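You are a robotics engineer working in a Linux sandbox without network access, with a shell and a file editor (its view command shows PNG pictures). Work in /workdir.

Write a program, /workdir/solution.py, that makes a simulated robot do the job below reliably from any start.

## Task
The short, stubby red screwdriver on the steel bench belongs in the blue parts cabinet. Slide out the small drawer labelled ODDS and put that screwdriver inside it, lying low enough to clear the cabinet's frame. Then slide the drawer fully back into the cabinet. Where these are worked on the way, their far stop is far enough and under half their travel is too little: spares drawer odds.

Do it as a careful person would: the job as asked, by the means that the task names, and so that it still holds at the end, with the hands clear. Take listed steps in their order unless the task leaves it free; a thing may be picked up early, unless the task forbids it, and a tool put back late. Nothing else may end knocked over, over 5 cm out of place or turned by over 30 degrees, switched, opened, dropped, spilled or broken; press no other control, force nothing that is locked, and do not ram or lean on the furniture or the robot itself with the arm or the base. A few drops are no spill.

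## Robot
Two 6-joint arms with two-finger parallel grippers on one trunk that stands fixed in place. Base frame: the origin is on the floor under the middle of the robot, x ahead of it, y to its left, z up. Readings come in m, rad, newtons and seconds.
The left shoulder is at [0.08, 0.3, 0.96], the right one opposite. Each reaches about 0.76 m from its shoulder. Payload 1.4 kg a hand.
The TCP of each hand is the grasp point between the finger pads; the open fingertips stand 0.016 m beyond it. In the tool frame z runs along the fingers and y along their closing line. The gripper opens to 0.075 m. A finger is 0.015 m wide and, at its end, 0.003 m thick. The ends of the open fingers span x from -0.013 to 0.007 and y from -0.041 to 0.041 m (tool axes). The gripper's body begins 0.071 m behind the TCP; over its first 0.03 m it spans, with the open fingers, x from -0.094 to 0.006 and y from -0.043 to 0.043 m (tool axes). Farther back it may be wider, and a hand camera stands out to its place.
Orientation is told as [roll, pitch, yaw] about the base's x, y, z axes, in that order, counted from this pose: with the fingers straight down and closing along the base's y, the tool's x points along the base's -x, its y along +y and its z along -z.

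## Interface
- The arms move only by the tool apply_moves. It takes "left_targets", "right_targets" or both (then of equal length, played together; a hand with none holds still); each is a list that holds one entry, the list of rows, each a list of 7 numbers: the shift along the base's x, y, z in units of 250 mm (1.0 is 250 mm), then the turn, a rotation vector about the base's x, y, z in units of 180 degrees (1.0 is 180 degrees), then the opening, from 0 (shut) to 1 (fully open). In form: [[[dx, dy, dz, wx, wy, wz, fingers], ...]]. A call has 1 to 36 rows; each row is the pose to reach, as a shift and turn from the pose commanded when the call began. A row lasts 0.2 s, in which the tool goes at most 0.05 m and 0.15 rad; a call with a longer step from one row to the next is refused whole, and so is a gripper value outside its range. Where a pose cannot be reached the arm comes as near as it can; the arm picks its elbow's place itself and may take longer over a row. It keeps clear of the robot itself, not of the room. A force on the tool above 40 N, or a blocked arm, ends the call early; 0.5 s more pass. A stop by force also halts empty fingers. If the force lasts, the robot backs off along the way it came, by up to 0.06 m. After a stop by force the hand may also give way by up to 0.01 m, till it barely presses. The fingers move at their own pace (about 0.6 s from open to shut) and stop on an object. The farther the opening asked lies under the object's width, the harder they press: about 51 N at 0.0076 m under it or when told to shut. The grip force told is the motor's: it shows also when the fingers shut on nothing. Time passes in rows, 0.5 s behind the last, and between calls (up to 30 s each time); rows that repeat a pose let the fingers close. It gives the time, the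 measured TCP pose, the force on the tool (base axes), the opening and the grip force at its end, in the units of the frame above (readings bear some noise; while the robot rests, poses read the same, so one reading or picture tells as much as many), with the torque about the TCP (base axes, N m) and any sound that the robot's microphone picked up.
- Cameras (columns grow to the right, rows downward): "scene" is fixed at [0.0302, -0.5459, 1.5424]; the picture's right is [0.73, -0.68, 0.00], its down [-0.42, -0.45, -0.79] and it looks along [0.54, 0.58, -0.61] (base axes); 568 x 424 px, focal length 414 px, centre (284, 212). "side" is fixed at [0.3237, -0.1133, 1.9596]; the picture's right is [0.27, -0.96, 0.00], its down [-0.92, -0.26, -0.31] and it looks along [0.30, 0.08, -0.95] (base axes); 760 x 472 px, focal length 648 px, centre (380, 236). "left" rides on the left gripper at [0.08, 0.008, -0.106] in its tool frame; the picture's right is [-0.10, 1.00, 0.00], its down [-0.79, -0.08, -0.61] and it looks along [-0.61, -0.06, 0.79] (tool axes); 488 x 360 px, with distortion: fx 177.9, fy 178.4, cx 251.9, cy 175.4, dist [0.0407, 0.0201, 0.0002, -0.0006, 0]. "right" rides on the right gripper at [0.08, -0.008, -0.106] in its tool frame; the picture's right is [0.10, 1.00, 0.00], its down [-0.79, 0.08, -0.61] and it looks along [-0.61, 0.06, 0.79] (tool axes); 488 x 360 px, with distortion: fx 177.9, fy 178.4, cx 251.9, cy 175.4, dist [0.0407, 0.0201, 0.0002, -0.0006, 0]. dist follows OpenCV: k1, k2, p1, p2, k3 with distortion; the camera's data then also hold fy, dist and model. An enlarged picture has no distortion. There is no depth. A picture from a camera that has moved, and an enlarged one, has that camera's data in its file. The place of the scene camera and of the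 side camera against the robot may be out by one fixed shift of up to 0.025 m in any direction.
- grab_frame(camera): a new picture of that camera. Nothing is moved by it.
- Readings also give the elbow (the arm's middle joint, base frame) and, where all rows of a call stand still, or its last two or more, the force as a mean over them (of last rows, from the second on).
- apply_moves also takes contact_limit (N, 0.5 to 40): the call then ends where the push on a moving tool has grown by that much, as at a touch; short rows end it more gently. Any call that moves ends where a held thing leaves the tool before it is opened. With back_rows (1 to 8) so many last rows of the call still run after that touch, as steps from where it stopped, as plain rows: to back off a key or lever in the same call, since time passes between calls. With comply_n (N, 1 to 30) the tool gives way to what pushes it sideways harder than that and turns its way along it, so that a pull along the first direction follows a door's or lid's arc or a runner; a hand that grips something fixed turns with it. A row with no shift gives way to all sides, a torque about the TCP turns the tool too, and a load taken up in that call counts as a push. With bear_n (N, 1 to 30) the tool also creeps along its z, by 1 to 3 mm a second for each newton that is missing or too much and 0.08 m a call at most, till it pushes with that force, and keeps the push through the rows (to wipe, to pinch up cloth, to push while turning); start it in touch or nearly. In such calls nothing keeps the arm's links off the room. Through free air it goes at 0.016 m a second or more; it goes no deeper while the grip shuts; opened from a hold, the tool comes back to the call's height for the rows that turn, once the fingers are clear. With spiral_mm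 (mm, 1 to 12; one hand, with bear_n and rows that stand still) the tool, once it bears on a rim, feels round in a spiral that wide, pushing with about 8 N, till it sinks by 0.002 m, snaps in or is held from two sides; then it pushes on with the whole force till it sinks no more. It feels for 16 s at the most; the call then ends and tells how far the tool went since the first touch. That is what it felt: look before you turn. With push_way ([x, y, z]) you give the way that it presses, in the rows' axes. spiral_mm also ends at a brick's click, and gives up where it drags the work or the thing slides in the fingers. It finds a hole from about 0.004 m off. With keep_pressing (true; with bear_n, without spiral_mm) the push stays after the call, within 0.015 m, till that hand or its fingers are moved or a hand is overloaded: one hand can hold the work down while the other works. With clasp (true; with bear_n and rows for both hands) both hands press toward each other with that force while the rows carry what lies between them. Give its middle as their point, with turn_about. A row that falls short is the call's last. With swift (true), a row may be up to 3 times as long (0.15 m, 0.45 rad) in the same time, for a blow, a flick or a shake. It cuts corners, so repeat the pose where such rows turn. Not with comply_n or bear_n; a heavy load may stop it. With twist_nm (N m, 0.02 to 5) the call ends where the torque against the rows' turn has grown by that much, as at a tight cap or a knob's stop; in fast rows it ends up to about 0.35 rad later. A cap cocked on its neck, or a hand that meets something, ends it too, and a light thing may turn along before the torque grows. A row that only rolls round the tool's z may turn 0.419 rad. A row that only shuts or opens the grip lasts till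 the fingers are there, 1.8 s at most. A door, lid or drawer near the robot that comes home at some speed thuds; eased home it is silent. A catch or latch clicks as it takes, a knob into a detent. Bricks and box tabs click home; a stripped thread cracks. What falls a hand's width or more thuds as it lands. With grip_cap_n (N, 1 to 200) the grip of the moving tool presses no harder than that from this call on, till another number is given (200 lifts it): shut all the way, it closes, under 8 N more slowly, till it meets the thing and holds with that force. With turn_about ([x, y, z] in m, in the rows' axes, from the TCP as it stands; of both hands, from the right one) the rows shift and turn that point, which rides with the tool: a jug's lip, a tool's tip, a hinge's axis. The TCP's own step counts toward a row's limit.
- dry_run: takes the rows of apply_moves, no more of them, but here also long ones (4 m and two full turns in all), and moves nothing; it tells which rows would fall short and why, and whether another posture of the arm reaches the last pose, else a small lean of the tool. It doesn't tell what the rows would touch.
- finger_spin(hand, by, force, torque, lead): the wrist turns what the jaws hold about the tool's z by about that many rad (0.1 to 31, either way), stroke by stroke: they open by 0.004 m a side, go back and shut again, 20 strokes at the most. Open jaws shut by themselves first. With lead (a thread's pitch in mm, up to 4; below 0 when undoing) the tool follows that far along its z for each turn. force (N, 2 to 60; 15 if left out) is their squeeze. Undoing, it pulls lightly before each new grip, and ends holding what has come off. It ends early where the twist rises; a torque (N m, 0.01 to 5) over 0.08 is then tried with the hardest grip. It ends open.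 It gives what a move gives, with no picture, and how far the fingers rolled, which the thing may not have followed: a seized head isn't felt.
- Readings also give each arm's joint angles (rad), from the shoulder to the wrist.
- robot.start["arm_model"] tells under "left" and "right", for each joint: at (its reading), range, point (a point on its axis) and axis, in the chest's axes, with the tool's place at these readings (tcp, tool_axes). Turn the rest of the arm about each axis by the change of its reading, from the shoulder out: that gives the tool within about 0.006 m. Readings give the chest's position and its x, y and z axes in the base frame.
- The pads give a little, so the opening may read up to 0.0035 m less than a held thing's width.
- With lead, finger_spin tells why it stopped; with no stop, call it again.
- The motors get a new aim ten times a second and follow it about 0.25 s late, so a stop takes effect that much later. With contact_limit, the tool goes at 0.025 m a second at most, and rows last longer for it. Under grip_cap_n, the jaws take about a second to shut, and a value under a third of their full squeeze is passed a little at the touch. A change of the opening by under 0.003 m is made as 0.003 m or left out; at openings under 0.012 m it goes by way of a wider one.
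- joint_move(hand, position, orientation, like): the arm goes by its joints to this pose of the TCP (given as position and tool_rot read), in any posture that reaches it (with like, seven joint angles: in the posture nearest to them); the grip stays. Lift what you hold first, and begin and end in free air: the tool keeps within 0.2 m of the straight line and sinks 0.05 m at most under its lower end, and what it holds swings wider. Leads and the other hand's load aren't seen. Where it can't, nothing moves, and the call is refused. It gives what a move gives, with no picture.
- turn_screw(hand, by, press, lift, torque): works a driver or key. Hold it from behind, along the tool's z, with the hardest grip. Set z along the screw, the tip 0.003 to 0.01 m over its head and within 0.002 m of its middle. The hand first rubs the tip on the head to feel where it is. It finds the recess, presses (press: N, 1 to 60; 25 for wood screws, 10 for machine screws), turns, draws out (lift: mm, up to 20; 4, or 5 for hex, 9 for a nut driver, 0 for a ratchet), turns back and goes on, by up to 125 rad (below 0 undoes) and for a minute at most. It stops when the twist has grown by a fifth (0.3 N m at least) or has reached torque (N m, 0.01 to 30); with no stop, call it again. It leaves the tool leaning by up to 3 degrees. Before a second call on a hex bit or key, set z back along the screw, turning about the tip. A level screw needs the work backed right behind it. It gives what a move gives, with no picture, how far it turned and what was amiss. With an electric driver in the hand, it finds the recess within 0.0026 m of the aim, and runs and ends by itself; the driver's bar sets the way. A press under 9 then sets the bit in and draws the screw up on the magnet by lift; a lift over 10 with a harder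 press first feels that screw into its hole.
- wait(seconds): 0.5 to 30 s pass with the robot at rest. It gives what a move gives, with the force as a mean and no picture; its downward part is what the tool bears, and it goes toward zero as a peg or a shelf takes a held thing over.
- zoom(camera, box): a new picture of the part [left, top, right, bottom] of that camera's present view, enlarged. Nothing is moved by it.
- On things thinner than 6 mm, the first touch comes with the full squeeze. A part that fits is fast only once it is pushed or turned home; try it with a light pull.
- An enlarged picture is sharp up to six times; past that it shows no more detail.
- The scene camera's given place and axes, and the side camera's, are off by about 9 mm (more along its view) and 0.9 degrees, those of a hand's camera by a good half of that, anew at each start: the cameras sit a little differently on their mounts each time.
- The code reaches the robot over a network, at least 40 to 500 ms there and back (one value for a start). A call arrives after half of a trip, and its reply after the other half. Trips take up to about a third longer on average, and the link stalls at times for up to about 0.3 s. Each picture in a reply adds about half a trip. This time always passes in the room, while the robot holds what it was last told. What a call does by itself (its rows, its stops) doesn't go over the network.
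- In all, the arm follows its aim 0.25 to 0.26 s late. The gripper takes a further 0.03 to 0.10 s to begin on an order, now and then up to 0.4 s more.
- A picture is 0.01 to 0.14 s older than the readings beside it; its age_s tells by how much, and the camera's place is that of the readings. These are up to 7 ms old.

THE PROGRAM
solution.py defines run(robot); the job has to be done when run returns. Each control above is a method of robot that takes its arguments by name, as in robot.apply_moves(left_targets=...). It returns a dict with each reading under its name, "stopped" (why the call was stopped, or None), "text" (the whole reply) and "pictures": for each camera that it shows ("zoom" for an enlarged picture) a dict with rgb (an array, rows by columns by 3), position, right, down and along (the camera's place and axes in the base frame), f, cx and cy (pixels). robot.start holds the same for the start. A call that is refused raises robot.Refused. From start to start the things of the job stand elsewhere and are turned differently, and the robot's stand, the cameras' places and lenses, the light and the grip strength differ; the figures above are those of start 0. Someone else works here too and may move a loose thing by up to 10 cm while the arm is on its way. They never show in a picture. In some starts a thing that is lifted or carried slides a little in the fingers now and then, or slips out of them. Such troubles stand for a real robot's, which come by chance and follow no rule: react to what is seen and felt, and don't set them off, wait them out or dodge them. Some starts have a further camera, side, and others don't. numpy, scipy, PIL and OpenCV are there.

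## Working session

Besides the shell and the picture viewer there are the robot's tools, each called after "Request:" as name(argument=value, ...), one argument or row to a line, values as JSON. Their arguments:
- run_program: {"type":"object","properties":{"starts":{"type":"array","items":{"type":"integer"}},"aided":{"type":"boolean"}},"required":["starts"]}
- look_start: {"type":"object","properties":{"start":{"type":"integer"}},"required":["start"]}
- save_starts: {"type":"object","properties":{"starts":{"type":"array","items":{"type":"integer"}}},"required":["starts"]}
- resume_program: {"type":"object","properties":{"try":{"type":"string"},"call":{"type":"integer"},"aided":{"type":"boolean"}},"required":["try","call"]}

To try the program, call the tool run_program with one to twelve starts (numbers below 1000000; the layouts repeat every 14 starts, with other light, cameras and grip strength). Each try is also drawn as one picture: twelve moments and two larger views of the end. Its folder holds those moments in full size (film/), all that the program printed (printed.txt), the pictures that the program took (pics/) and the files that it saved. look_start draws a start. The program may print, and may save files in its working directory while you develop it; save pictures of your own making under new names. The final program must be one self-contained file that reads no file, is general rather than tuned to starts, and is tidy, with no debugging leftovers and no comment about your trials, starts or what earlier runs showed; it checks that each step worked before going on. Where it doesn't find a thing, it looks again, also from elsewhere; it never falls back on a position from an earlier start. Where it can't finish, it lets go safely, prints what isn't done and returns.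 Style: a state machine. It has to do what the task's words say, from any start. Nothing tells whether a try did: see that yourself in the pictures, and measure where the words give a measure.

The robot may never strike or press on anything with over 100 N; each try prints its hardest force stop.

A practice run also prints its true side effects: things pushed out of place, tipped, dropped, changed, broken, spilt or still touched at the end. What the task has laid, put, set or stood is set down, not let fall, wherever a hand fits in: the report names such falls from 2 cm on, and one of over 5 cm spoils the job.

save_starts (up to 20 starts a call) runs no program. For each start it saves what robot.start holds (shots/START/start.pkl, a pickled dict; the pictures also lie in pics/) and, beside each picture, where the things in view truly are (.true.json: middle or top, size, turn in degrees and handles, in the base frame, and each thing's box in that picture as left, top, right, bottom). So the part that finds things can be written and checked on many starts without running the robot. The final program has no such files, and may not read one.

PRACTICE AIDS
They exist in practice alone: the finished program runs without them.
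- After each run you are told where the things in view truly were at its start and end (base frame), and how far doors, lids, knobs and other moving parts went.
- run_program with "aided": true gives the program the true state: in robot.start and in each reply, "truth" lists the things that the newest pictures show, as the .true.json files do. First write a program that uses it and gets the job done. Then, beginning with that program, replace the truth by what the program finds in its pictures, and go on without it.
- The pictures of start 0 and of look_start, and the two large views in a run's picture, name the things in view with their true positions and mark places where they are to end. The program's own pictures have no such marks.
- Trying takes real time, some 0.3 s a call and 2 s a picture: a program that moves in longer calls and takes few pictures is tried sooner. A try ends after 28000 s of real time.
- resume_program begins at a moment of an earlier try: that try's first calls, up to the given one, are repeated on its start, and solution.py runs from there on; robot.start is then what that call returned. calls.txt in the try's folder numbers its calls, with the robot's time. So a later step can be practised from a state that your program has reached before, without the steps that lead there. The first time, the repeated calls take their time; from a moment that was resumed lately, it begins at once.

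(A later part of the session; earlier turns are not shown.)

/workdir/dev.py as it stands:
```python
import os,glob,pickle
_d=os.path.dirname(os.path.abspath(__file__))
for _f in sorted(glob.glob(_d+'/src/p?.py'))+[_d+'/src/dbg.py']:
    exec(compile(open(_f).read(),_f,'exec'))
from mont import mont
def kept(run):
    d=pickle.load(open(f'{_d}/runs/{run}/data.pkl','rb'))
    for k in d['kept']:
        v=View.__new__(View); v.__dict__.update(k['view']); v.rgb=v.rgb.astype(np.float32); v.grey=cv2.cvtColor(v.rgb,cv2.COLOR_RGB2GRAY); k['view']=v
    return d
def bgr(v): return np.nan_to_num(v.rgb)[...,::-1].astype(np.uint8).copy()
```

```bash
cd /workdir && cat src/p4.py
```

```text
# -------------------------------------------------------------------------------- what is where

CLUTTER_HEIGHT = 0.035


def box_distance(points, low, high):
    excess = np.maximum(np.subtract(low, points), points - high)
    return norm(np.maximum(excess, 0), axis=-1) + np.minimum(excess.max(-1), 0)


def hand_points(width):
    """Points that outline the hand, with its wrist and camera, in the tool's frame."""
    heights = np.r_[np.arange(0.016, -0.045, -0.005), -0.053, -0.071]
    slices = np.vstack([finger_slices(width, side, heights) for side in (1, -1)])
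    fingers = np.vstack([slices.reshape(-1, 3), (slices[:, :2] + slices[:, 2:]).reshape(-1, 3) / 2])
    body = grid((-0.094, -0.045, 0.008), (-0.052, 0, 0.052), (-0.06, -0.1, -0.14))
    wrist = grid((-0.085, -0.005), (-0.04, 0.04), (-0.18, -0.24))
    camera = grid((0.04, 0.07, 0.104), (-0.026, 0.026), (-0.104, -0.138))
    return np.vstack([fingers, body, wrist, camera])


class Room:
    """What is known of the cabinet and the bench."""

    def __init__(self):
        self.cells = np.zeros((0, 2))       # column and row of each drawer, counted from ODDS
        self.opening = 0.0                  # how far the ODDS drawer is out
        self.clutter = np.zeros((0, 3))

    @property
    def bench(self):
        return self.cells[:, 1].min() * PITCH[1] - PLINTH

    def labels(self):
        """The centres of the labels that stay in the cabinet's face."""
        return on_face(self.cells[self.cells.any(1)] * PITCH)

    def drawer_block(self):
        return (-self.opening - TAB_LENGTH, -HALF_FRONT, UNDERSIDE), (0, HALF_FRONT, RIM)

    def drawer_walls(self):
        """The open drawer's front, sides and tab as boxes."""
        front = -self.opening
        return [((front, -HALF_FRONT, UNDERSIDE), (front + WALL, HALF_FRONT, RIM)),
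                ((front, -HALF_FRONT, UNDERSIDE), (0, WALL - HALF_FRONT, RIM)),
                ((front, HALF_FRONT - WALL, UNDERSIDE), (0, HALF_FRONT, RIM)),
                ((front - TAB_LENGTH, -HALF_TAB, TAB_HEIGHT - 0.003), (front, HALF_TAB, TAB_HEIGHT + 0.003))]

    def furniture_gap(self, points, opening=None):
        """The least distance of each set of points from the cabinet and the drawer."""
        low, high = self.drawer_block()
        if opening is not None:
            low = (-opening - TAB_LENGTH,) + low[1:]
        return np.minimum(-TAB_LENGTH - points[..., 0], box_distance(points, low, high)).min(-1)

    def clutter_gap(self, points, limit=0.04):
        """The least distance of each set of points from the other things on the bench, up to limit."""
        gaps = np.full(points.shape[:-1], limit)
        above = np.maximum(points[..., 2] - self.bench - CLUTTER_HEIGHT, 0)
        low = above < limit
        if len(self.clutter) and low.any():
            beside = cKDTree(self.clutter[:, :2]).query(points[low][:, :2], distance_upper_bound=limit)[0]
            gaps[low] = np.hypot(beside, above[low]).clip(max=limit)
        return gaps.min(-1)

    def note_clutter(self, view, camera, screwdriver):
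        """Adds what a picture shows on the bench, apart from the screwdriver."""
        points = find_clutter(view, camera, self.bench)
        if screwdriver is not None:
            solids = [move(screwdriver, RINGS[part].reshape(-1, 3)) for part in (np.s_[:9], np.s_[9:])]
            own = view.covered(solids, camera).astype(np.float32)
            own = cv2.dilate(own, np.ones((5, 5)))
            points = points[~(lookup(own, view.pixels(points, camera)) > 0)]
        self.clutter = np.vstack([self.clutter, points])


# -------------------------------------------------------------------------------------- one arm

TOUCH = 5.0                               # upward force (N) that is more than the joints' friction


class Arm:
    """One arm with its camera.

    `errors` holds what the camera has taught about the arm: six joint offsets, then the base's
    position and yaw in the cabinet's frame. A Kalman filter keeps them up to date. Every move is
    sent as a change from the measured pose, so it also makes up for what the last one fell short.
    """

    def __init__(self, robot, name, room):
        self.robot, self.name, self.room = robot, name, room
        self.side = 1 if name == 'left' else -1
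        self.read(robot.start)
        wide = View(robot.start['pictures'][name])
        self.lens, self.mount = wide, inv(self.read_pose) @ wide.told_pose
        self.errors = np.zeros(10)
        self.doubt = np.diag([0.02] * 3 + [0.035] * 3 + [0.05] * 3 + [0.1])**2
        self.learnt_at = self.joints
        self.opening = WIDEST
        self.load = None                    # the screwdriver's pose in the tool's frame while it is held
        self.held_width = 0.0

    def read(self, reply):
        axes = Rotation.from_euler('xyz', reply[self.name + '_tool_rot']).as_matrix() @ DOWN
        self.read_pose = pose(axes, reply[self.name + '_position'])
        self.joints = joints_for(self.read_pose, self.side)[0]
        self.width = reply[self.name + '_gripper_width']
        self.force = np.array(reply[self.name + '_force'])

    def tool_at(self, joints, errors=None):
        errors = self.errors if errors is None else errors
        return pose(rot(errors[9] * Z), errors[6:9]) @ tool_for(joints + errors[:6], self.side)

    def joints_at(self, tool):
        """The joint readings that put the tool at these poses, and the room (m) left to move on."""
        joints, reach = joints_for(inv(pose(rot(self.errors[9] * Z), self.errors[6:9])) @ tool, self.side)
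        joints = joints - self.errors[:6]
        reach = np.minimum(reach, 0.064 * joints[..., 2].clip(0)**2)
        inside = np.delete(np.minimum(joints - JOINT_LOW, JOINT_HIGH - joints), 2, -1).min(-1)
        return joints, np.minimum(reach, 0.12 * np.minimum(inside, JOINT_HIGH[2] - joints[..., 2]))

    def spare(self, *tools):
        return np.min([self.joints_at(tool)[1] for tool in tools], 0)

    @property
    def pose(self):
        return self.tool_at(self.joints)

    @property
    def camera(self):
        return self.pose @ self.mount

    @property
    def shoulder(self):
        return self.errors[6:9] + rot(self.errors[9] * Z) @ (SHOULDER * [1, self.side, 1])

    def outline(self):
        """Points of the hand and of what it holds, in the tool's frame."""
        points = hand_points(self.width)
        return points if self.load is None else np.vstack([points, move(self.load, RINGS[:, ::4].reshape(-1, 3))])

    # Moving

    def send(self, tools, **options):
        """Plays poses given as readings. Returns why the robot stopped early, or None."""
        start = self.read_pose
        for first in range(0, len(tools), 36):
            changes = np.array([offset(start, tool) for tool in tools[first:first + 36]])
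            rows = np.c_[changes[:, 3:] / 0.25, changes[:, :3] / np.pi, np.full(len(changes), self.opening / WIDEST)]
            reply = self.robot.apply_moves(**{self.name + '_targets': [rows.tolist()]}, **options)
            self.read(reply)
            trace(self, reply, tools[-1])  #DBG
            if self.load is not None and self.width < 0.4 * self.held_width:
                self.load = None
                raise Trouble('the screwdriver slipped out of the jaws')
            if reply['stopped']:
                return reply['stopped']
            start = tools[first:first + 36][-1]
        return None

    def follow(self, path, pace=1.0, **options):
        """Follows densely spaced joint angles, easing in and out."""
        tools = [tool_for(joints, self.side) for joints in path]
        changes = np.array([offset(*pair) for pair in zip(tools, tools[1:])])
        effort = np.maximum(norm(changes[:, :3], axis=1) / 0.13, norm(changes[:, 3:], axis=1) / 0.042)
        effort = np.r_[0, np.cumsum(effort + 1e-9)] / (pace if self.load is None else 0.6 * pace)
        share = np.linspace(0, 1, int(np.ceil(1.5 * effort[-1])) + 1)[1:]
        marks = np.r_[share**2 * (3 - 2 * share), 1] * effort[-1]
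        rows = np.transpose([np.interp(marks, effort, angles) for angles in np.transpose(path)])
        correction = inv(tools[0]) @ self.read_pose
        return self.send([tool_for(joints, self.side) @ correction for joints in rows], **options)

    def swing(self, *stations):
        """Goes by the joints through these joint angles."""
        stations = (self.joints,) + stations
        stopped = self.follow(np.vstack([np.linspace(*pair, 40) for pair in zip(stations, stations[1:])]))
        if stopped:
            raise Trouble(f'the {self.name} arm was stopped: {stopped}')

    def feel(self, target, pace=0.3, **options):
        """Goes straight to target. Returns why it stopped early, or None."""
        start = self.pose
        line = np.array([nudge(start, offset(start, target) * share) for share in np.linspace(0, 1, 20)])
        return self.follow(self.joints_at(line)[0], pace, **options)

    def go(self, target, pace=0.5):
        stopped = self.feel(target, pace)
        if stopped:
            raise Trouble(f'the {self.name} arm was stopped: {stopped}')

    def settle(self, target, tolerance=0.0015):
        """Goes straight to target in free air and works off what is missing."""
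        for _ in range(6):
            miss = offset(self.pose, target)
            if norm(miss[3:]) < tolerance and norm(miss[:3]) < 15 * tolerance:
                break
            self.go(target)

    def lower(self, target, way, distances):
        """Comes down to target from these distances along way, till it is there or touches."""
        for distance in distances + (0,) * 4:
            self.go(shifted(target, distance * way), 0.4)
            note('  lower', distance, offset(target, self.pose)[3:] * 1000, self.force)  #DBG
            if distance == 0 and (self.pose[2, 3] < target[2, 3] + 0.0015 or self.force[2] > TOUCH):
                break

    def travel(self, target):
        """Goes to a distant pose, over the top of whatever is in the way."""
        start, end = self.joints, self.joints_at(target)[0]
        raised = [[joints - [0, lift, 0, 0, 0, 0] for joints in (start, end)] for lift in (0.08, 0.2, 0.35, 0.5)]
        folded = [np.r_[joints[0], 0.1, 1.65, 0.6, 0, joints[5]] for joints in (start, end)]
        routes = [[]] + [via for pair in raised for via in (pair[:1], pair[1:], pair)]
        routes += [folded, [raised[1][0], *folded, raised[1][1]]]
        outline, best = self.outline(), (-np.inf, None)
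        for via in routes:
            stations = [start, *via, end]
            path = np.vstack([np.linspace(*pair, 15) for pair in zip(stations, stations[1:])])
            points = move(np.array([self.tool_at(joints) for joints in path]), outline)
            gaps = np.array([self.room.furniture_gap(points), points[..., 2].min(1) - self.room.bench - 0.015,
                             self.room.clutter_gap(points) + 0.015])
            wanted = np.minimum(gaps[:, [0, -1]].min(1) - 0.005, 0.025)
            lack = min(0, np.min(gaps.min(1) - wanted))
            if lack > best[0]:
                best = lack, stations[1:]
            if lack == 0:
                break
        note('  route', len(best[1]), best[0])  #DBG
        if best[0] < -0.012:
            raise Trouble(f'no clear way for the {self.name} arm')
        self.swing(*best[1])

    def station(self, position, yaw, tilt):
        """The joint angles for a pose in the base frame, told as for the left arm."""
        return joints_for(pose(aim(yaw * self.side, tilt), np.multiply(position, [1, self.side, 1])), self.side)[0]

    def grip(self, opening):
        self.opening = min(opening, WIDEST)
        self.send([self.read_pose] * 3)

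    def hold(self, load):
        self.load, self.held_width = load, self.width

    def release(self, play):
        self.load = None
        self.grip(self.width + play)

    # Looking

    def look(self, box=None):
        """A picture, enlarged if a box is given, with the hand blanked out."""
        if box is None:
            view = View(self.robot.grab_frame(camera=self.name)['pictures'][self.name])
        else:
            view = View(self.robot.zoom(camera=self.name, box=box)['pictures']['zoom'])
        keep(self, view)  #DBG
        return view

    def masked(self, view, solids=()):
        """Blanks out the hand and the solids (given in the cabinet's frame)."""
        view.grey[view.covered(hand_solids(self.width), self.mount) | view.covered(solids, self.camera)] = np.nan
        return view

    def box(self, middle, factor):
        """The part of the picture about a pixel that is enlarged by this factor."""
        half = self.lens.size / (2 * np.clip(factor, 1, 6))
        middle = np.clip(middle, half, self.lens.size - half)
        return np.r_[middle - half, middle + half].round().astype(int).tolist()

    def look_at(self, point, extent, solids=()):
        """An enlarged picture that spans extent (m) about the point."""
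        pixels = self.lens.pixels(point + np.array([0 * X, self.camera[:3, 1] * extent / 2]), self.camera)
        factor = self.lens.size[1] / (2 * abs(pixels[1, 1] - pixels[0, 1]) + 1)
        return self.masked(self.look(self.box(pixels[0], factor)), solids)

    def in_the_way(self):
        """The solids, besides the hand, that hide a part of the cabinet or the bench."""
        solids = [corners(*self.room.drawer_block())] if self.room.opening > 0.01 else []
        if self.load is not None:
            solids.append(move(self.pose @ self.load, RINGS[:10].reshape(-1, 3)))
        return solids

    def look_at_labels(self, labels, factor=2.0):
        """An enlarged picture of as many of the labels as possible, or None if none is in view."""
        hidden = self.lens.covered(hand_solids(self.width), self.mount)
        hidden |= self.lens.covered(self.in_the_way(), self.camera)
        marks = (labels[:, None] + on_face(corners(-HALF_LABEL, HALF_LABEL))).reshape(-1, 3)
        pixels = self.lens.pixels(marks, self.camera)
        shown = lookup(hidden.astype(np.float32), pixels) == 0
        if shown.sum() < 4:
            return None
        pixels, weights = pixels[shown], 1 / norm(marks[shown] - self.camera[:3, 3], axis=1)
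        boxes = np.array([self.box(middle, factor) for middle in grid(*np.linspace((0, 0), self.lens.size, 21).T)])
        inside = ((pixels > boxes[:, None, :2] + 8) & (pixels < boxes[:, None, 2:] - 8)).all(-1)
        return self.masked(self.look(boxes[np.argmax(inside @ weights)].tolist()), self.in_the_way())

    def learn(self, camera, covariance):
        """Takes a measured pose of the camera into the estimate of the arm's errors."""
        drift = 0.001 + 0.004 * min(norm(self.joints - self.learnt_at), 1)
        doubt = self.doubt + np.diag([drift] * 6 + [0] * 4)**2
        noise = 4 * covariance + np.diag([0.001] * 3 + [0.0003] * 3)**2
        before = self.errors
        note('  learn', self.name, np.degrees(offset(self.camera, camera)[:3]), offset(self.pose, camera @ inv(self.mount))[3:] * 1000, np.sqrt(np.diag(covariance))[3:] * 1000)  #DBG
        for _ in range(3):
            slopes = np.transpose([offset(self.camera, self.tool_at(self.joints, self.errors + step) @ self.mount)
                                   for step in np.eye(10) * 1e-5]) / 1e-5
            gain = doubt @ slopes.T @ inv(slopes @ doubt @ slopes.T + noise)
            self.errors = before + gain @ (offset(self.camera, camera) + slopes @ (self.errors - before))
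        self.doubt, self.learnt_at = doubt - gain @ slopes @ doubt, self.joints

    def locate(self):
        """Measures where the hand is from the labels. Returns whether that worked."""
        labels = self.room.labels()
        view = self.look_at_labels(labels, 2.0 if self.camera[0, 3] < -0.2 else 1.4)
        fit = view and fit_camera(view, self.camera, labels)
        if not fit or norm(offset(self.camera, fit[0]) / np.repeat([0.08, 0.03], 3)) > 1:
            return False
        self.learn(*fit)
        return True

    def find_mount(self):
        """Finds where the camera sits on the hand. Returns whether that worked."""
        tips = self.lens.pixels(np.array([0, 0, 0.003]), self.mount)
        views, widths = [], []
        for opening in (0.062, 0.02):
            self.grip(opening)
            views.append(self.look(self.box(tips, 2.7)))
            widths.append(self.width)
        mount = fit_mount(views, widths, self.mount)
        if mount is not None:
            self.mount = mount
        return mount is not None

    def find_cabinet(self):
        """Finds the cabinet and reads its labels till it has ODDS. Returns whether that worked."""
        self.errors[:] = 0
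        wide = self.masked(self.look())
        camera = find_lattice(wide, self.camera)
        if camera is None:
            return False
        base = camera @ inv(self.camera)
        self.errors[9] = np.radians(heading(base[:3, 0]))
        self.errors[6:9] = camera[:3, 3] - self.camera[:3, 3]
        cells = seen_cells(wide, camera)
        if len(cells) < 5:
            return False
        cells = grid(*[np.arange(low, high + 1) for low, high in zip(cells.min(0), cells.max(0))])
        labels = unread = on_face(cells * PITCH)
        doubt = self.doubt
        self.learn(camera, np.diag([0.005] * 3 + [0.003] * 3)**2)
        for _ in range(5):
            view = self.look_at_labels(unread, 2.4)
            if view is None:
                break
            camera, covariance = fit_camera(view, self.camera, labels) or (self.camera, None)
            if covariance is not None:
                self.learn(camera, covariance)
            likeness = np.array([odds_likeness(view, camera, label) for label in unread])
            note('  read', likeness.max(), (likeness > -1).sum(), len(unread))  #DBG
            if likeness.max() > READABLE:
                origin = unread[likeness.argmax()]
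                self.errors[6:9] -= origin
                self.room.cells = np.unique(np.vstack([self.room.cells, cells - np.round(origin[1:] / PITCH)]), axis=0)
                return True
            if likeness.max() == -1 or likeness.min() > -1:
                break
            unread = unread[likeness == -1]
        self.doubt = doubt
        return False
```

```bash
cd /workdir && cat src/p6.py; cat src/dbg.py src/stage.py
```

```text
# -------------------------------------------------------------------------------------- the job

# Poses in the base frame, as for the left arm: position, yaw and tilt.
PARK = ((0.29, 0.36, 1.06), 12, 12)
CABINET_VIEWS = (((0.47, 0.14, 1.12), -8, 58), ((0.45, 0.02, 1.14), -20, 66), ((0.42, 0.28, 1.16), 8, 66),
                 ((0.36, 0.16, 1.2), -5, 74))
BENCH_VIEWS = (((0.40, 0.16, 1.10), -5, 27), ((0.47, 0.04, 1.12), -25, 38), ((0.44, 0.33, 1.12), 10, 35),
               ((0.33, 0.12, 1.08), -20, 10))
AJAR, WIDE_OPEN = 0.0015, TRAVEL - 0.008  # the drawer is shut below the one and open above the other
MOST_REPEATS, MOST_STEPS = 4, 80


class Job:
    """The state machine. Each state is a method that returns the next state, or None at the end."""

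    def __init__(self, robot):
        self.failures = (Trouble, robot.Refused)
        self.room = Room()
        self.arms = [Arm(robot, name, self.room) for name in ('left', 'right')]
        self.placer = None                  # the arm that works the drawer
        self.active = None                  # the arm that is not parked
        self.place = None                   # where the screwdriver was last seen on the bench
        self.taken_at = None                # the tool's pose when it last picked the screwdriver up
        self.stowed = self.done = False

    def run(self):
        state, troubles = self.survey, Counter()
        for _ in range(MOST_STEPS):
            note('==', state.__name__)  #DBG
            try:
                state = state()
            except self.failures as trouble:
                print(f'{state.__name__}: {trouble}')
                note('!!', trouble)  #DBG
                troubles[state.__name__] += 1
                state = self.recover if self.placer and troubles[state.__name__] <= MOST_REPEATS else None
            if state is None:
                break
        self.finish()

    # The states

    def survey(self):
        """Each hand finds its camera's mount, the ODDS drawer and what lies on the bench."""
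        for arm in self.arms:
            arm.go(shifted(arm.pose, 0.13 * Z), 1.0)
            arm.swing(arm.station(*PARK))
        sights = {}
        for arm in self.arms:
            if self.get_bearings(arm):
                arm.swing(arm.station(*BENCH_VIEWS[0]))
                arm.locate()
                view = arm.masked(arm.look())
                sights[arm] = view, arm.camera, self.spot(arm, view)
            arm.swing(arm.station(*PARK))
        if not sights:
            raise Trouble('neither hand found the drawer labelled ODDS')
        for _, _, place in sights.values():
            self.place = self.place if place is None else place
        for view, camera, place in sights.values():
            self.room.note_clutter(view, camera, self.place if place is None else place)
        self.arms = list(sights)
        placer = max(self.arms, key=lambda arm: arm.spare(tab_grasp(arm, 0)))
        if placer.spare(tab_grasp(placer, 0)) < 0:
            raise Trouble('the drawer is out of reach')
        self.placer = placer
        return self.choose

    def search(self):
        """Looks from one place after another till the screwdriver shows."""
        arms = sorted(self.arms, key=lambda arm: arm is not self.active)
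        for count, (station, arm) in enumerate(itertools.product(BENCH_VIEWS, arms)):
            self.use(arm).travel(arm.tool_at(arm.station(*station)))
            arm.locate()
            self.place = self.spot(arm, arm.masked(arm.look(), arm.in_the_way()))
            if self.place is not None:
                return self.choose
            if count == 0 and self.room.opening > WIDE_OPEN and self.look_into_drawer():
                return self.shut_drawer
        if self.room.opening > AJAR:        # it may lie hidden under the drawer
            return self.shut_drawer
        raise Trouble('the screwdriver is nowhere to be seen')

    def choose(self):
        """Decides what comes next while the screwdriver is on the bench."""
        if self.place is None:
            return self.search
        cost = plan_shaft_grasp(self.placer, on_bench(self.room, self.place))[1]
        note('  direct cost', cost)  #DBG
        if cost > 4:
            return self.turn_screwdriver
        return self.take_shaft if self.room.opening > WIDE_OPEN else self.open_drawer

    def turn_screwdriver(self):
        """Takes the screwdriver by its handle and sets it down where its shaft is easy to take."""
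        plan = plan_turn(self.arms, self.placer, self.place)
        if plan is None and self.room.opening > AJAR:
            return self.shut_drawer
        if plan is None:
            self.place = None
            raise Trouble('the screwdriver lies out of reach')
        arm, grasp, skew, goal = plan
        note('  turn', arm.name, heading(grasp[:3, 2]), np.degrees(np.arccos(-grasp[2, 2])), skew, goal[:3, 3] * 1000, heading(goal[:3, 0]))  #DBG
        if not self.approach(self.use(arm), grasp, WIDEST):
            return self.choose
        self.pick_up(arm, HANDLE_WIDTHS, skew)
        target = goal @ inv(on_bench(self.room, self.taken_at @ arm.load)) @ self.taken_at
        arm.travel(shifted(target, CARRY_HEIGHT * Z))
        arm.locate()
        expected = target @ arm.load
        self.set_down(arm, target)
        self.place = self.sight(arm, expected)
        return self.choose

    def open_drawer(self):
        """Pulls the drawer out to its far stop."""
        self.work_drawer(TRAVEL)
        if self.room.opening < WIDE_OPEN:
            raise Trouble(f'the drawer is only {self.room.opening * 1000:.0f} mm out')
        return self.choose

    def take_shaft(self):
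        """Lifts the screwdriver by its shaft."""
        arm = self.use(self.placer)
        grasp = plan_shaft_grasp(arm, on_bench(self.room, self.place))[0]
        if not self.approach(arm, grasp, SHAFT_APPROACH):
            return self.choose
        self.pick_up(arm, SHAFT_WIDTHS)
        return self.put_in

    def put_in(self):
        """Lowers the screwdriver into the drawer till its butt is on the floor, and lets go."""
        arm = self.placer
        self.measure_load(arm)
        hover = shifted(plan_placing(arm), OVER_DRAWER)
        arm.travel(drawn_in(arm, hover, 0.09))
        arm.go(hover, 1.0)
        if not arm.locate():
            raise Trouble('the labels do not show from above the drawer')
        self.measure_load(arm)
        target = plan_placing(arm)
        arm.settle(shifted(target, OVER_DRAWER), 0.006)
        arm.lower(target, Z, (0.066, 0.05, 0.034, 0.018, 0.007))
        snap(arm)  #DBG
        arm.release(0.012)
        snap(arm)  #DBG
        arm.go(shifted(arm.pose, 0.045 * Z))
        arm.go(shifted(target, OVER_DRAWER))
        return self.check_drawer

    def check_drawer(self):
        if not self.look_into_drawer():
            raise Trouble('the screwdriver is not in the drawer')
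        return self.shut_drawer

    def shut_drawer(self):
        """Pushes the drawer home."""
        self.work_drawer(0)
        if self.room.opening > AJAR:
            raise Trouble(f'the drawer is still {self.room.opening * 1000:.0f} mm out')
        self.done = self.stowed
        return None if self.done else self.choose

    def recover(self):
        """Frees the hand after a step went wrong and takes the job up again."""
        self.let_go()
        return self.shut_drawer if self.stowed else self.choose

    def finish(self):
        """Leaves the hands clear and says how far the job got."""
        try:
            if not self.done:
                self.let_go()
            self.use(None)
        except self.failures as trouble:
            print(f'finish: {trouble}')
        if self.done:
            print('Done: the screwdriver lies in the ODDS drawer, and the drawer is shut.')
        elif self.stowed:
            print('Not done: the screwdriver is in the ODDS drawer, but the drawer is not shut.')
        else:
            print('Not done: the screwdriver is not in the ODDS drawer'
                  + (', and the drawer is open.' if self.room.opening > AJAR else '.'))

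    # Looking

    def get_bearings(self, arm):
        mounted = False
        for station in CABINET_VIEWS:
            arm.swing(arm.station(*station))
            mounted = mounted or arm.find_mount()
            if mounted and arm.find_cabinet():
                return True
        return False

    def spot(self, arm, wide):
        """The screwdriver's pose if it is in this wide picture, else None."""
        for spot in red_spots(wide, arm.camera, self.room.bench + AXIS_HEIGHT)[:4]:
            if -0.6 < spot[0] < 0:
                place, match = fit_lying(arm.look_at(spot, 0.2, arm.in_the_way()), arm.camera, spot)
                note('  spot', match, balance_point(place) * 1000, heading(place[:3, 0]))  #DBG
                if match > MATCH:
                    return place
        return None

    def sight(self, arm, expected):
        """Looks for the screwdriver where it is expected, then all round. Its pose, or None."""
        view = arm.look_at(move(expected, [LENGTH / 2 * X])[0], 0.15, arm.in_the_way())
        spot = on_bench(self.room, expected)[:3, 3] + AXIS_HEIGHT * Z
        place, match = fit_lying(view, arm.camera, spot)
        note('  sight', match, balance_point(place) * 1000, heading(place[:3, 0]), np.degrees(np.arcsin(-place[2, 0])))  #DBG
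        if match > (FAINT_MATCH if alike(place, expected) else MATCH):
            return place
        return self.spot(arm, arm.masked(arm.look(), arm.in_the_way()))

    def measure_load(self, arm):
        """Finds how the screwdriver, held by its shaft, sits in the jaws."""
        view = arm.look(arm.box(arm.lens.pixels(move(arm.load, [0.025 * X])[0], arm.mount), 1.8))
        load, match = fit_held(view, arm.mount, arm.load)
        note('  load', match, offset(arm.load, load)[3:] * 1000, np.degrees(offset(arm.load, load)[:3]))  #DBG
        if match < FAINT_MATCH:
            raise Trouble('the screwdriver does not show in the jaws')
        arm.load = load

    def look_into_drawer(self):
        """Whether the screwdriver lies in the open drawer."""
        arm = self.use(self.placer)
        arm.opening = WIDEST
        arm.travel(plan_view_into_drawer(arm))
        arm.locate()
        middle = np.array([-self.room.opening / 2, 0, FLOOR + AXIS_HEIGHT])
        view = arm.look_at(middle, 0.19)
        mouth = corners((WALL - self.room.opening, WALL - HALF_FRONT, RIM), (0.01, HALF_FRONT - WALL, RIM))
        view.grey[~view.covered([mouth], arm.camera, 0)] = np.nan
        fits = [fit_lying(view, arm.camera, spot) for spot in red_spots(view, arm.camera, middle[2])[:2]]
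        note('  in drawer', *[x for p, m in fits for x in (m, balance_point(p) * 1000, heading(p[:3, 0]))])  #DBG
        self.stowed = any(match > 0.15 for _, match in fits)
        return self.stowed

    # Handling

    def use(self, arm):
        """Makes this the working arm, after parking the other."""
        if self.active not in (None, arm):
            self.active.travel(self.active.tool_at(self.active.station(*PARK)))
        self.active = arm
        return arm

    def approach(self, arm, grasp, width):
        """Brings the open jaws round the screwdriver. False if it turns out to lie elsewhere."""
        planned, target = self.place, on_bench(self.room, self.place) @ grasp
        arm.opening = width
        arm.travel(overlooking(arm, target, STAND_OFF))
        arm.locate()
        for distance in (STAND_OFF, 0.04):
            arm.settle(overlooking(arm, target, distance), distance / 6)
            self.place = self.sight(arm, self.place)
            if self.place is None or not alike(self.place, planned):
                return False
            target = on_bench(self.room, self.place) @ grasp
        if arm.spare(target) < 0:
            return False
        arm.settle(backed(target, 0.028), 0.004)
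        arm.lower(target, -target[:3, 2], (0.015, 0.006))
        return True

    def pick_up(self, arm, widths, skew=0):
        """Shuts the jaws on a part of these widths, which turns it by skew, and lifts it."""
        arm.grip(0)
        note('  gripped', arm.width)  #DBG
        if not widths[0] < arm.width < widths[1]:
            raise Trouble('the jaws did not get the screwdriver as planned')
        held = lying(balance_point(self.place), heading(self.place[:3, 0]) + skew)
        self.taken_at, self.place = arm.pose, None
        arm.hold(inv(arm.pose) @ held)
        raised = shifted(arm.pose, (CARRY_HEIGHT + 0.005) * Z)
        arm.go(drawn_in(arm, raised, max(0.025 - arm.spare(raised), 0)))

    def set_down(self, arm, target):
        """Lowers the held screwdriver onto the bench, lets go and backs off."""
        arm.lower(target, Z, (0.02, 0.008))
        arm.release(0.024)
        arm.go(overlooking(arm, arm.pose, STAND_OFF))

    def let_go(self):
        """Puts back what the working hand holds, opens it and backs it off."""
        arm = self.active
        if arm is None:
            return
        if arm.load is not None:
            lowest = move(self.taken_at @ arm.load, RINGS.reshape(-1, 3))[:, 2].min()
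            target = shifted(self.taken_at, max(self.room.bench - lowest, 0) * Z)
            if self.room.furniture_gap(move(arm.pose, arm.outline())) < 0.005:
                arm.go(shifted(arm.pose, max(0.11 - arm.pose[2, 3], 0) * Z))
            arm.travel(shifted(target, CARRY_HEIGHT * Z))
            self.set_down(arm, target)
            return
        arm.grip(max(arm.opening, arm.width + 0.02))
        if self.room.furniture_gap(move(arm.pose, arm.outline())) < 0.005:
            arm.go(shifted(arm.pose, max(0.11 - arm.pose[2, 3], 0) * Z))
        elif arm.pose[2, 3] < self.room.bench + 0.05:
            arm.go(backed(arm.pose))

    def work_drawer(self, goal):
        """Takes the tab, slides the drawer to the stop at goal and looks how far out it then is."""
        arm = self.use(self.placer)
        target = tab_grasp(arm, self.room.opening)
        arm.opening = 0.04
        arm.travel(backed(target, 0.06))
        if not arm.locate():
            raise Trouble('the labels do not show from in front of the drawer')
        try:
            for distance in (0.035, 0.012, 0):
                arm.settle(backed(target, distance), 0.002 + distance / 15)
            arm.grip(0)
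            note('  tab', arm.width, offset(target, arm.pose)[3:] * 1000, arm.force)  #DBG
            if not 0.002 < arm.width < 0.009:
                raise Trouble('the jaws missed the tab')
            self.slide(arm, goal)
        finally:
            arm.grip(0.056)
            arm.go(shifted(arm.pose, (-0.03, 0, 0.004)))
            self.measure_opening(arm)

    def slide(self, arm, goal):
        """Slides the gripped drawer toward goal; the last short steps feel for its stop."""
        way = np.sign(goal - self.room.opening + (1e-6 if goal else -1e-6))
        origin, strain, drags = arm.pose[0, 3] + self.room.opening, 0, []
        for _ in range(30):
            before = self.room.opening
            step = np.clip((goal - before) * way - 0.004, 0.001, 0.04)
            stopped = arm.feel(shifted(arm.pose, -way * step * X), 0.25)
            self.room.opening = origin - arm.pose[0, 3]
            note('  slide', step * 1000, self.room.opening * 1000, arm.pose[1:3, 3] * 1000, arm.force, arm.width, stopped)  #DBG
            gained, left = (self.room.opening - before) * way, (goal - self.room.opening) * way
            strain = strain + step - gained if gained < 0.6 * step else 0
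            drags.append(arm.force[0] * way)
            excess = drags[-1] - max(np.median(drags[:4]), 5)
            at_stop = left < 0.002 and (excess > (6 if strain else 13) or strain > 0.004)
            if stopped or at_stop or arm.width < 0.002 or left < -0.005:
                break
        self.room.opening = np.clip(self.room.opening, 0, TRAVEL)

    def measure_opening(self, arm):
        arm.opening = WIDEST
        for shift in ((-0.06, 0, 0.025), (-0.02, 0.03 * arm.side, 0.03), (-0.06, -0.06 * arm.side, 0)):
            arm.go(shifted(arm.pose, shift))
            arm.locate()
            opening = drawer_opening(arm.look_at(-self.room.opening * X, 0.13), arm.camera)
            note('  opening', opening and opening * 1000)  #DBG
            if opening is not None:
                self.room.opening = np.clip(opening, 0, TRAVEL)
                return
        raise Trouble('the ODDS label does not show')


def run(robot):
    Job(robot).run()


import pickle as _pk, traceback as _tb
np.set_printoptions(precision=1, suppress=True, linewidth=170)
_LOG = open('log.txt', 'w') if __name__ != 'dev' else None
_KEPT, _OV = [], []
def note(*a):
    print(*[round(float(x), 3) if isinstance(x, (float, np.floating)) else x for x in a], file=_LOG, flush=True)
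def trace(arm, reply, goal):
    note('      .', arm.name[0], reply['t'], offset(goal, arm.read_pose)[3:] * 1000, arm.force, arm.width * 1000, reply['stopped'] or '')
def keep(arm, view):
    v = View.__new__(View); v.__dict__.update(view.__dict__); v.rgb = view.rgb.astype(np.uint8); v.grey = None
    _KEPT.append(dict(view=v.__dict__, hand=arm.name, camera=arm.camera, mount=arm.mount, tool=arm.pose, width=arm.width, load=arm.load, opening=arm.room.opening, joints=arm.joints))
    note('      pic', len(_KEPT) - 1)
def snap(arm):
    arm.look([100, 0, 400, 221])
def overlay(cu, view, cam, place, step):
    im = view.sample(view.rgb, cam[:3, 3] + cu.rays * step, cam)
    im = cv2.resize(np.nan_to_num(im)[..., ::-1].astype(np.uint8), (300, 300)); dr = cv2.resize(cu.drawing(place).sum(2), (300, 300), interpolation=0)
    im[(dr != np.roll(dr, 1, 0)) | (dr != np.roll(dr, 1, 1))] = (0, 255, 0); _OV.append(im)
def run(robot):
    job = Job(robot)
    try:
        job.run()
    except Exception:
        print(_tb.format_exc()[-600:])
    _pk.dump(dict(kept=_KEPT, room=job.room.__dict__, errors=[a.errors for a in job.arms]), open('data.pkl', 'wb'))
    if _OV: cv2.imwrite('overlays.png', np.hstack(_OV))

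_send = Arm.send
_ST = dict(left=3, rng=None)
def _staged_send(self, tools, **options):
    if _ST['rng'] is None:
        _ST['rng'] = np.random.default_rng(int(abs(self.read_pose[0, 3]) * 1e6) + 1)
    rng = _ST['rng']
    start_x = self.pose[0, 3]
    far = self.load is not None and self.held_width < 0.02 and -0.3 < self.tool_at(joints_for(tools[-1], self.side)[0])[0, 3] and start_x < -0.14
    if self.load is not None and _ST['left'] and len(tools) > 7 and rng.random() < (0.55 if far else 0.15):
        _ST['left'] -= 1
        n = min(len(tools), 33); k = int(rng.integers(n // 3, n))
        ch = np.array([offset(self.read_pose, t) for t in list(tools[:k + 2]) + [tools[:k + 2][-1]]])
        op = np.r_[np.zeros(len(ch) - 3), 1, 1, 1]
        r = self.robot.apply_moves(**{self.name + '_targets': [np.c_[ch[:, 3:] / .25, ch[:, :3] / np.pi, op].tolist()]})
        self.read(r); note('  STAGED DROP at', balance_point(self.pose @ self.load) * 1000)
        return _send(self, [self.read_pose] * 4)
    return _send(self, tools, **options)
Arm.send = _staged_send
```

```bash
cd /workdir && ls; ls -d */ | head; cat sm.py | head -20; grep -h "in drawer" $(find . -name log.txt | grep -E '0(08|09|10|11)_') | head -60; python3 -m pyflakes --version; awk 'length>120 && !/#DBG$/ {print FILENAME": "FNR": "length}' src/p?.py
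```

```text
__pycache__
build.sh
d1.py
dev.py
ex1.py
ex2.py
he.pkl
lg.sh
lib0.py
lib1.py
m.py
meas1.py
meas2.py
mont.py
obs.pkl
opt1.py
pics
runs
sd.pkl
shots
sm.py
solution.py
src
src_v1
src_v2
src_v3
start0
summ.py
t1.py
t10.py
t11.py
t12.py
t13.py
t14.py
t15.py
t16.py
t17.py
t18.py
t19.py
t2.py
t20.py
t21.py
t3.py
t4.py
t5.py
t6.py
t7.py
t8.py
t9.py
u.py
v
vis1.py
__pycache__/
pics/
runs/
shots/
src/
src_v1/
src_v2/
src_v3/
start0/
v/
import sys,re,glob,os
import numpy as np
AB=dict(survey='S',choose='',turn_screwdriver='T',open_drawer='O',take_shaft='G',put_in='P',check_drawer='C',shut_drawer='X',recover='r',search='?')
for d in sorted(sum([glob.glob(f'/workdir/runs/{p}*') for p in sys.argv[1:]],[])):
    L=open(d+'/log.txt').read()
    seq=''.join(AB.get(s,'<'+s+'>') for s in re.findall(r'== (\w+)',L))
    f=lambda pat:[float(x) for x in re.findall(pat,L)]
    mount=f(r'mount .*\] ([\d.]+) [\d.]+\n'); sight=f(r'(?:sight|spot) ([\d.-]+)'); load=f(r'  load ([\d.-]+)')
    drop=f(r'placing ([\d.-]+)'); gap=f(r'placing [\d.-]+ ([\d.-]+)'); ind=f(r'in drawer ([\d.-]+)'); op=f(r'opening ([\d.-]+)'); route=f(r'route \d+ ([\d.e-]+)')
    F=[np.linalg.norm([float(x) for x in m.split()]) for m in re.findall(r'      \. \w [\d.]+ \[.*?\] \[(.*?)\]',L)]
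    inn=[np.linalg.norm([float(x) for x in m.split()]) for m in re.findall(r'learn \w+ \[.*?\] \[(.*?)\]',L[L.find('== choose'):])]
    print(os.path.basename(d),seq,'mnt',np.round(mount,2),'sight',np.round(sorted(sight)[:3],2),'load',np.round(load,2),'drop',drop[-1:],'gap',gap[-1:],'in',np.round(ind,2),'op',np.round(op,1),'rt',min(route or [0]),'Fmax',round(max(F)),'inn',round(max(inn or [0])),'grip',f(r'gripped ([\d.]+)'))
    for m in re.findall(r'(!! .*|STAGED.*|(?<=== search)[^=]*)',L): print('      ',(m if m[0]!='\n' else ' ; '.join(re.findall('(?:spot|in drawer).*',m)))[:170])
  in drawer 0.58 [-49.8  10.3 -21.5] 17.512 0.592 [-49.7  10.3 -21.5] 18.058
  in drawer 0.506 [-35.3   2.4 -21.5] -24.774 0.513 [-34.7   3.  -21.5] -25.18
  in drawer 0.566 [-48.6  11.9 -21.5] 21.71 0.563 [-48.5  12.  -21.5] 21.442
  in drawer 0.49 [-47.5  12.2 -21.5] -35.448 0.487 [-47.4  12.3 -21.5] -35.178
  in drawer 0.641 [-56.   30.4 -21.5] 5.298 0.653 [-55.9  30.9 -21.5] 4.898
  in drawer 0.632 [-48.3  30.5 -21.5] 8.227 0.627 [-48.   30.5 -21.5] 7.73
  in drawer 0.485 [-57.2   3.6 -21.5] 33.815 0.475 [-57.3   3.7 -21.5] 33.977
  in drawer 0.569 [-44.   13.9 -21.5] 20.518 0.567 [-43.9  13.9 -21.5] 20.729
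  in drawer 0.562 [-48.8 -10.4 -21.5] -24.47 0.565 [-49.  -10.4 -21.5] -24.45
  in drawer 0.563 [-38.7 -13.2 -21.5] -16.496 0.562 [-38.7 -12.7 -21.5] -16.865
  in drawer 0.536 [-58.   32.9 -21.5] 5.764 0.536 [-57.8  32.9 -21.5] 6.049
  in drawer 0.533 [-55.3   6.4 -21.5] 21.085 0.536 [-55.3   6.5 -21.5] 21.171
  in drawer 0.578 [-55.6 -12.  -21.5] -26.677 0.574 [-55.7 -11.9 -21.5] -26.746
  in drawer 0.547 [-37.8  14.3 -21.5] 22.881 0.557 [-38.1  14.6 -21.5] 22.669
  in drawer 0.588 [-56.5  30.6 -21.5] 7.697 0.587 [-56.7  30.3 -21.5] 7.568
  in drawer 0.493 [-36.3   9.1 -21.5] -34.713 0.496 [-36.5   8.8 -21.5] -34.652
  in drawer 0.551 [-53.5  30.6 -21.5] 7.645 0.545 [-53.5  30.7 -21.5] 7.933
  in drawer 0.541 [-52.7 -15.9 -21.5] -20.775 0.539 [-52.5 -15.9 -21.5] -20.73
  in drawer 0.559 [-44.2  15.5 -21.5] 24.182 0.546 [-44.3  15.3 -21.5] 24.592
  in drawer 0.56 [-44.5  14.6 -21.5] 20.887 0.569 [-44.5  14.3 -21.5] 20.937
  in drawer 0.538 [-57.    9.6 -21.5] 25.03 0.531 [-57.    9.8 -21.5] 24.261
  in drawer 0.584 [-50.4  14.3 -21.5] 16.17 0.582 [-50.3  14.5 -21.5] 16.259
  in drawer 0.546 [-41.3  11.5 -21.5] 16.451 0.54 [-41.4  11.8 -21.5] 16.193
  in drawer 0.425 [-56.6  30.4 -21.5] 0.83 0.425 [-56.3  30.6 -21.5] 0.606
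  in drawer 0.591 [-54.8  30.5 -21.5] 5.301 0.599 [-54.9  30.5 -21.5] 5.262
  in drawer 0.526 [-41.4  -2.8 -21.5] -32.073 0.527 [-41.3  -2.8 -21.5] -31.96
  in drawer 0.387 [-50.2  24.  -21.5] 13.394 0.391 [-50.2  24.3 -21.5] 13.545
  in drawer 0.564 [-43.7 -11.7 -21.5] -17.435 0.559 [-43.9 -11.9 -21.5] -17.23
  in drawer 0.518 [-49.4  33.2 -21.5] 7.774 0.519 [-49.2  33.4 -21.5] 7.422
src/p2.py: 241: 122
src/p5.py: 47: 121
python3.13: No module named pyflakes
```

```bash
cd /workdir && cat t19.py; cat lg.sh
```

```text
from dev import *
import sys
ims=[]
for a in sys.argv[1:]:
    if '_' in a: run=a; K=kept(run)['kept']
    else: ims.append((f'{run[4:]} {a}',bgr(K[int(a)]['view'])))
cv2.imwrite('v/a.png',mont(ims,3,(488,360)))
#!/bin/bash
# lg.sh run [from-pattern]: log without pics/fit lines
awk -v p="${2:-== choose}" 'index($0,p){f=1} f' /workdir/runs/$1/log.txt | grep -v -e ' pic ' -e '  fit '
```

```bash
cd /workdir && ./lg.sh 011_start200 "== put_in" | head -50; grep -n -A60 "== put_in" runs/011_start200/log.txt | grep pic; ls runs/011_start200
```

```text
== put_in
  load 0.636 [1.  0.1 1.3] [ 3.6 -1.2 -3.2]
  placing 0.011 0.008 0.012 [14.  0.  0.] -25.0 82.5 [-54.9 -12.8  24.4]
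  route 2 0
      . l 144.4 [ 1.9  2.  12.2] [-0.7  0.3  0.1] 5.0 
      . l 146.6 [-1.4 -1.6 -4.2] [-7.6  4.4 -3.4] 5.0 
  learn left [-0.1  1.1  0.4] [ 1.3 -0.8 -5.6] [1.2 0.8 0.8]
  load 0.531 [-0.4 -0.  -0.6] [-0.3  0.8  0.3]
  placing 0.011 0.007 0.012 [14.  0.  0.] -25.0 82.5 [-54.5 -12.7  24. ]
      . l 149.8 [ 1.1 -1.  -2.5] [-7.4  2.2 -3.9] 5.0 
      . l 151.3 [-1.9 -1.  -1.5] [-7.5  2.8 -2.6] 5.0 
  lower 0.066 [-1.8 -1.  64.5] [-7.5  2.8 -2.6]
      . l 152.9 [ 1.2 -0.6  0.4] [-1.8  1.2  0.2] 5.0 
  lower 0.05 [ 1.2 -0.6 50.4] [-1.8  1.2  0.2]
      . l 154.5 [ 2.1  1.4 -4.8] [ 5.3 -3.  -0.2] 5.0 
  lower 0.034 [ 2.1  1.4 29.2] [ 5.3 -3.  -0.2]
      . l 155.8 [ 0.8 -0.2 -1.7] [ 5.5 -2.4  0.8] 5.0 
  lower 0.018 [ 0.8 -0.2 16.3] [ 5.5 -2.4  0.8]
      . l 157.2 [-0.1  1.5 -5.2] [11.3 -5.5  0.6] 5.0 
  lower 0.007 [-0.1  1.5  1.8] [11.3 -5.5  0.6]
      . l 158.4 [-0.8 -0.1  1.7] [ 3.8 -1.2 -1. ] 5.0 
  lower 0 [-0.8 -0.1  1.7] [ 3.8 -1.2 -1. ]
      . l 159.6 [ 0.1 -0.4  4.2] [ 6.2 -2.3  0.5] 5.0 
  lower 0 [ 0.  -0.4  4.3] [ 6.2 -2.3  0.5]
      . l 160.7 [-0.2 -0.6  2.1] [ 4.2 -2.4  0.5] 5.0 
  lower 0 [-0.2 -0.6  2.2] [ 4.2 -2.4  0.5]
      . l 161.9 [-0.7  0.1  0.4] [ 1.5 -1.1 -1.3] 5.0 
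  lower 0 [-0.7  0.1  0.4] [ 1.5 -1.1 -1.3]
      . l 163.9 [ 0.7 -0.5  1.7] [-2.1  0.7 -1.6] 17.0 
      . l 166.0 [ 2.5  0.3 -0. ] [-2.9  0.9 -3.7] 17.0 
      . l 167.6 [ 2.6  2.2 -4.3] [ 0.5  0.1 -2.2] 17.0 
== check_drawer
  view 1.845 57.688
  route 1 0
      . l 173.2 [-2.7 -1.8 13.1] [ 3.4 -2.2  2.1] 74.7 
  learn left [-0.  -0.7 -0.2] [-0.1 -4.6  3.2] [0.3 0.2 0.2]
  in drawer 0.526 [-41.4  -2.8 -21.5] -32.073 0.527 [-41.3  -2.8 -21.5] -31.96
== shut_drawer
  route 2 0
      . l 179.7 [-2.  -0.8  8.7] [0.8 0.  2.1] 39.8 
  learn left [0. 0. 0.] [1.3 1.1 0.3] [0.4 0.3 0.6]
      . l 181.6 [-3.   1.1 -2.9] [-3.2  1.9  0.9] 39.8 
      . l 182.8 [ 0.2 -0.2 -0.4] [-3.8  1.3  2. ] 39.8 
      . l 184.1 [ 0.8 -0.3  0.3] [-3.6  2.2  1.6] 39.8 
      . l 185.3 [-0.5 -0.5  0.8] [-4.4  1.7  3.4] 39.8 
      . l 186.9 [-0.1 -0.2 -1.1] [-3.4  2.6  1.8] 5.7 
  tab 0.006 [-0.6 -0.7 -0.3] [-3.4  2.6  1.8]
      . l 189.1 [-1.   0.1  0.1] [-12.3   6.1   3.3] 5.7 
  slide 40.0 86.077 [ -0.6 -24.7] [-12.3   6.1   3.3] 0.006 None
      . l 191.2 [0.7 0.5 0.8] [-9.1  4.4  0.6] 5.7 
169-      pic 26
175-      pic 27
178-      pic 28
200-      pic 29
202-      pic 30
209-      pic 31
212-      pic 32
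217-      pic 33
calls.txt
data.pkl
film
film.png
log.txt
overlays.png
pics
printed.txt
solution.py
```

```bash
cd /workdir && python3 t19.py 011_start200 27 28 29 30 31 32
```

```text
(no output)
```

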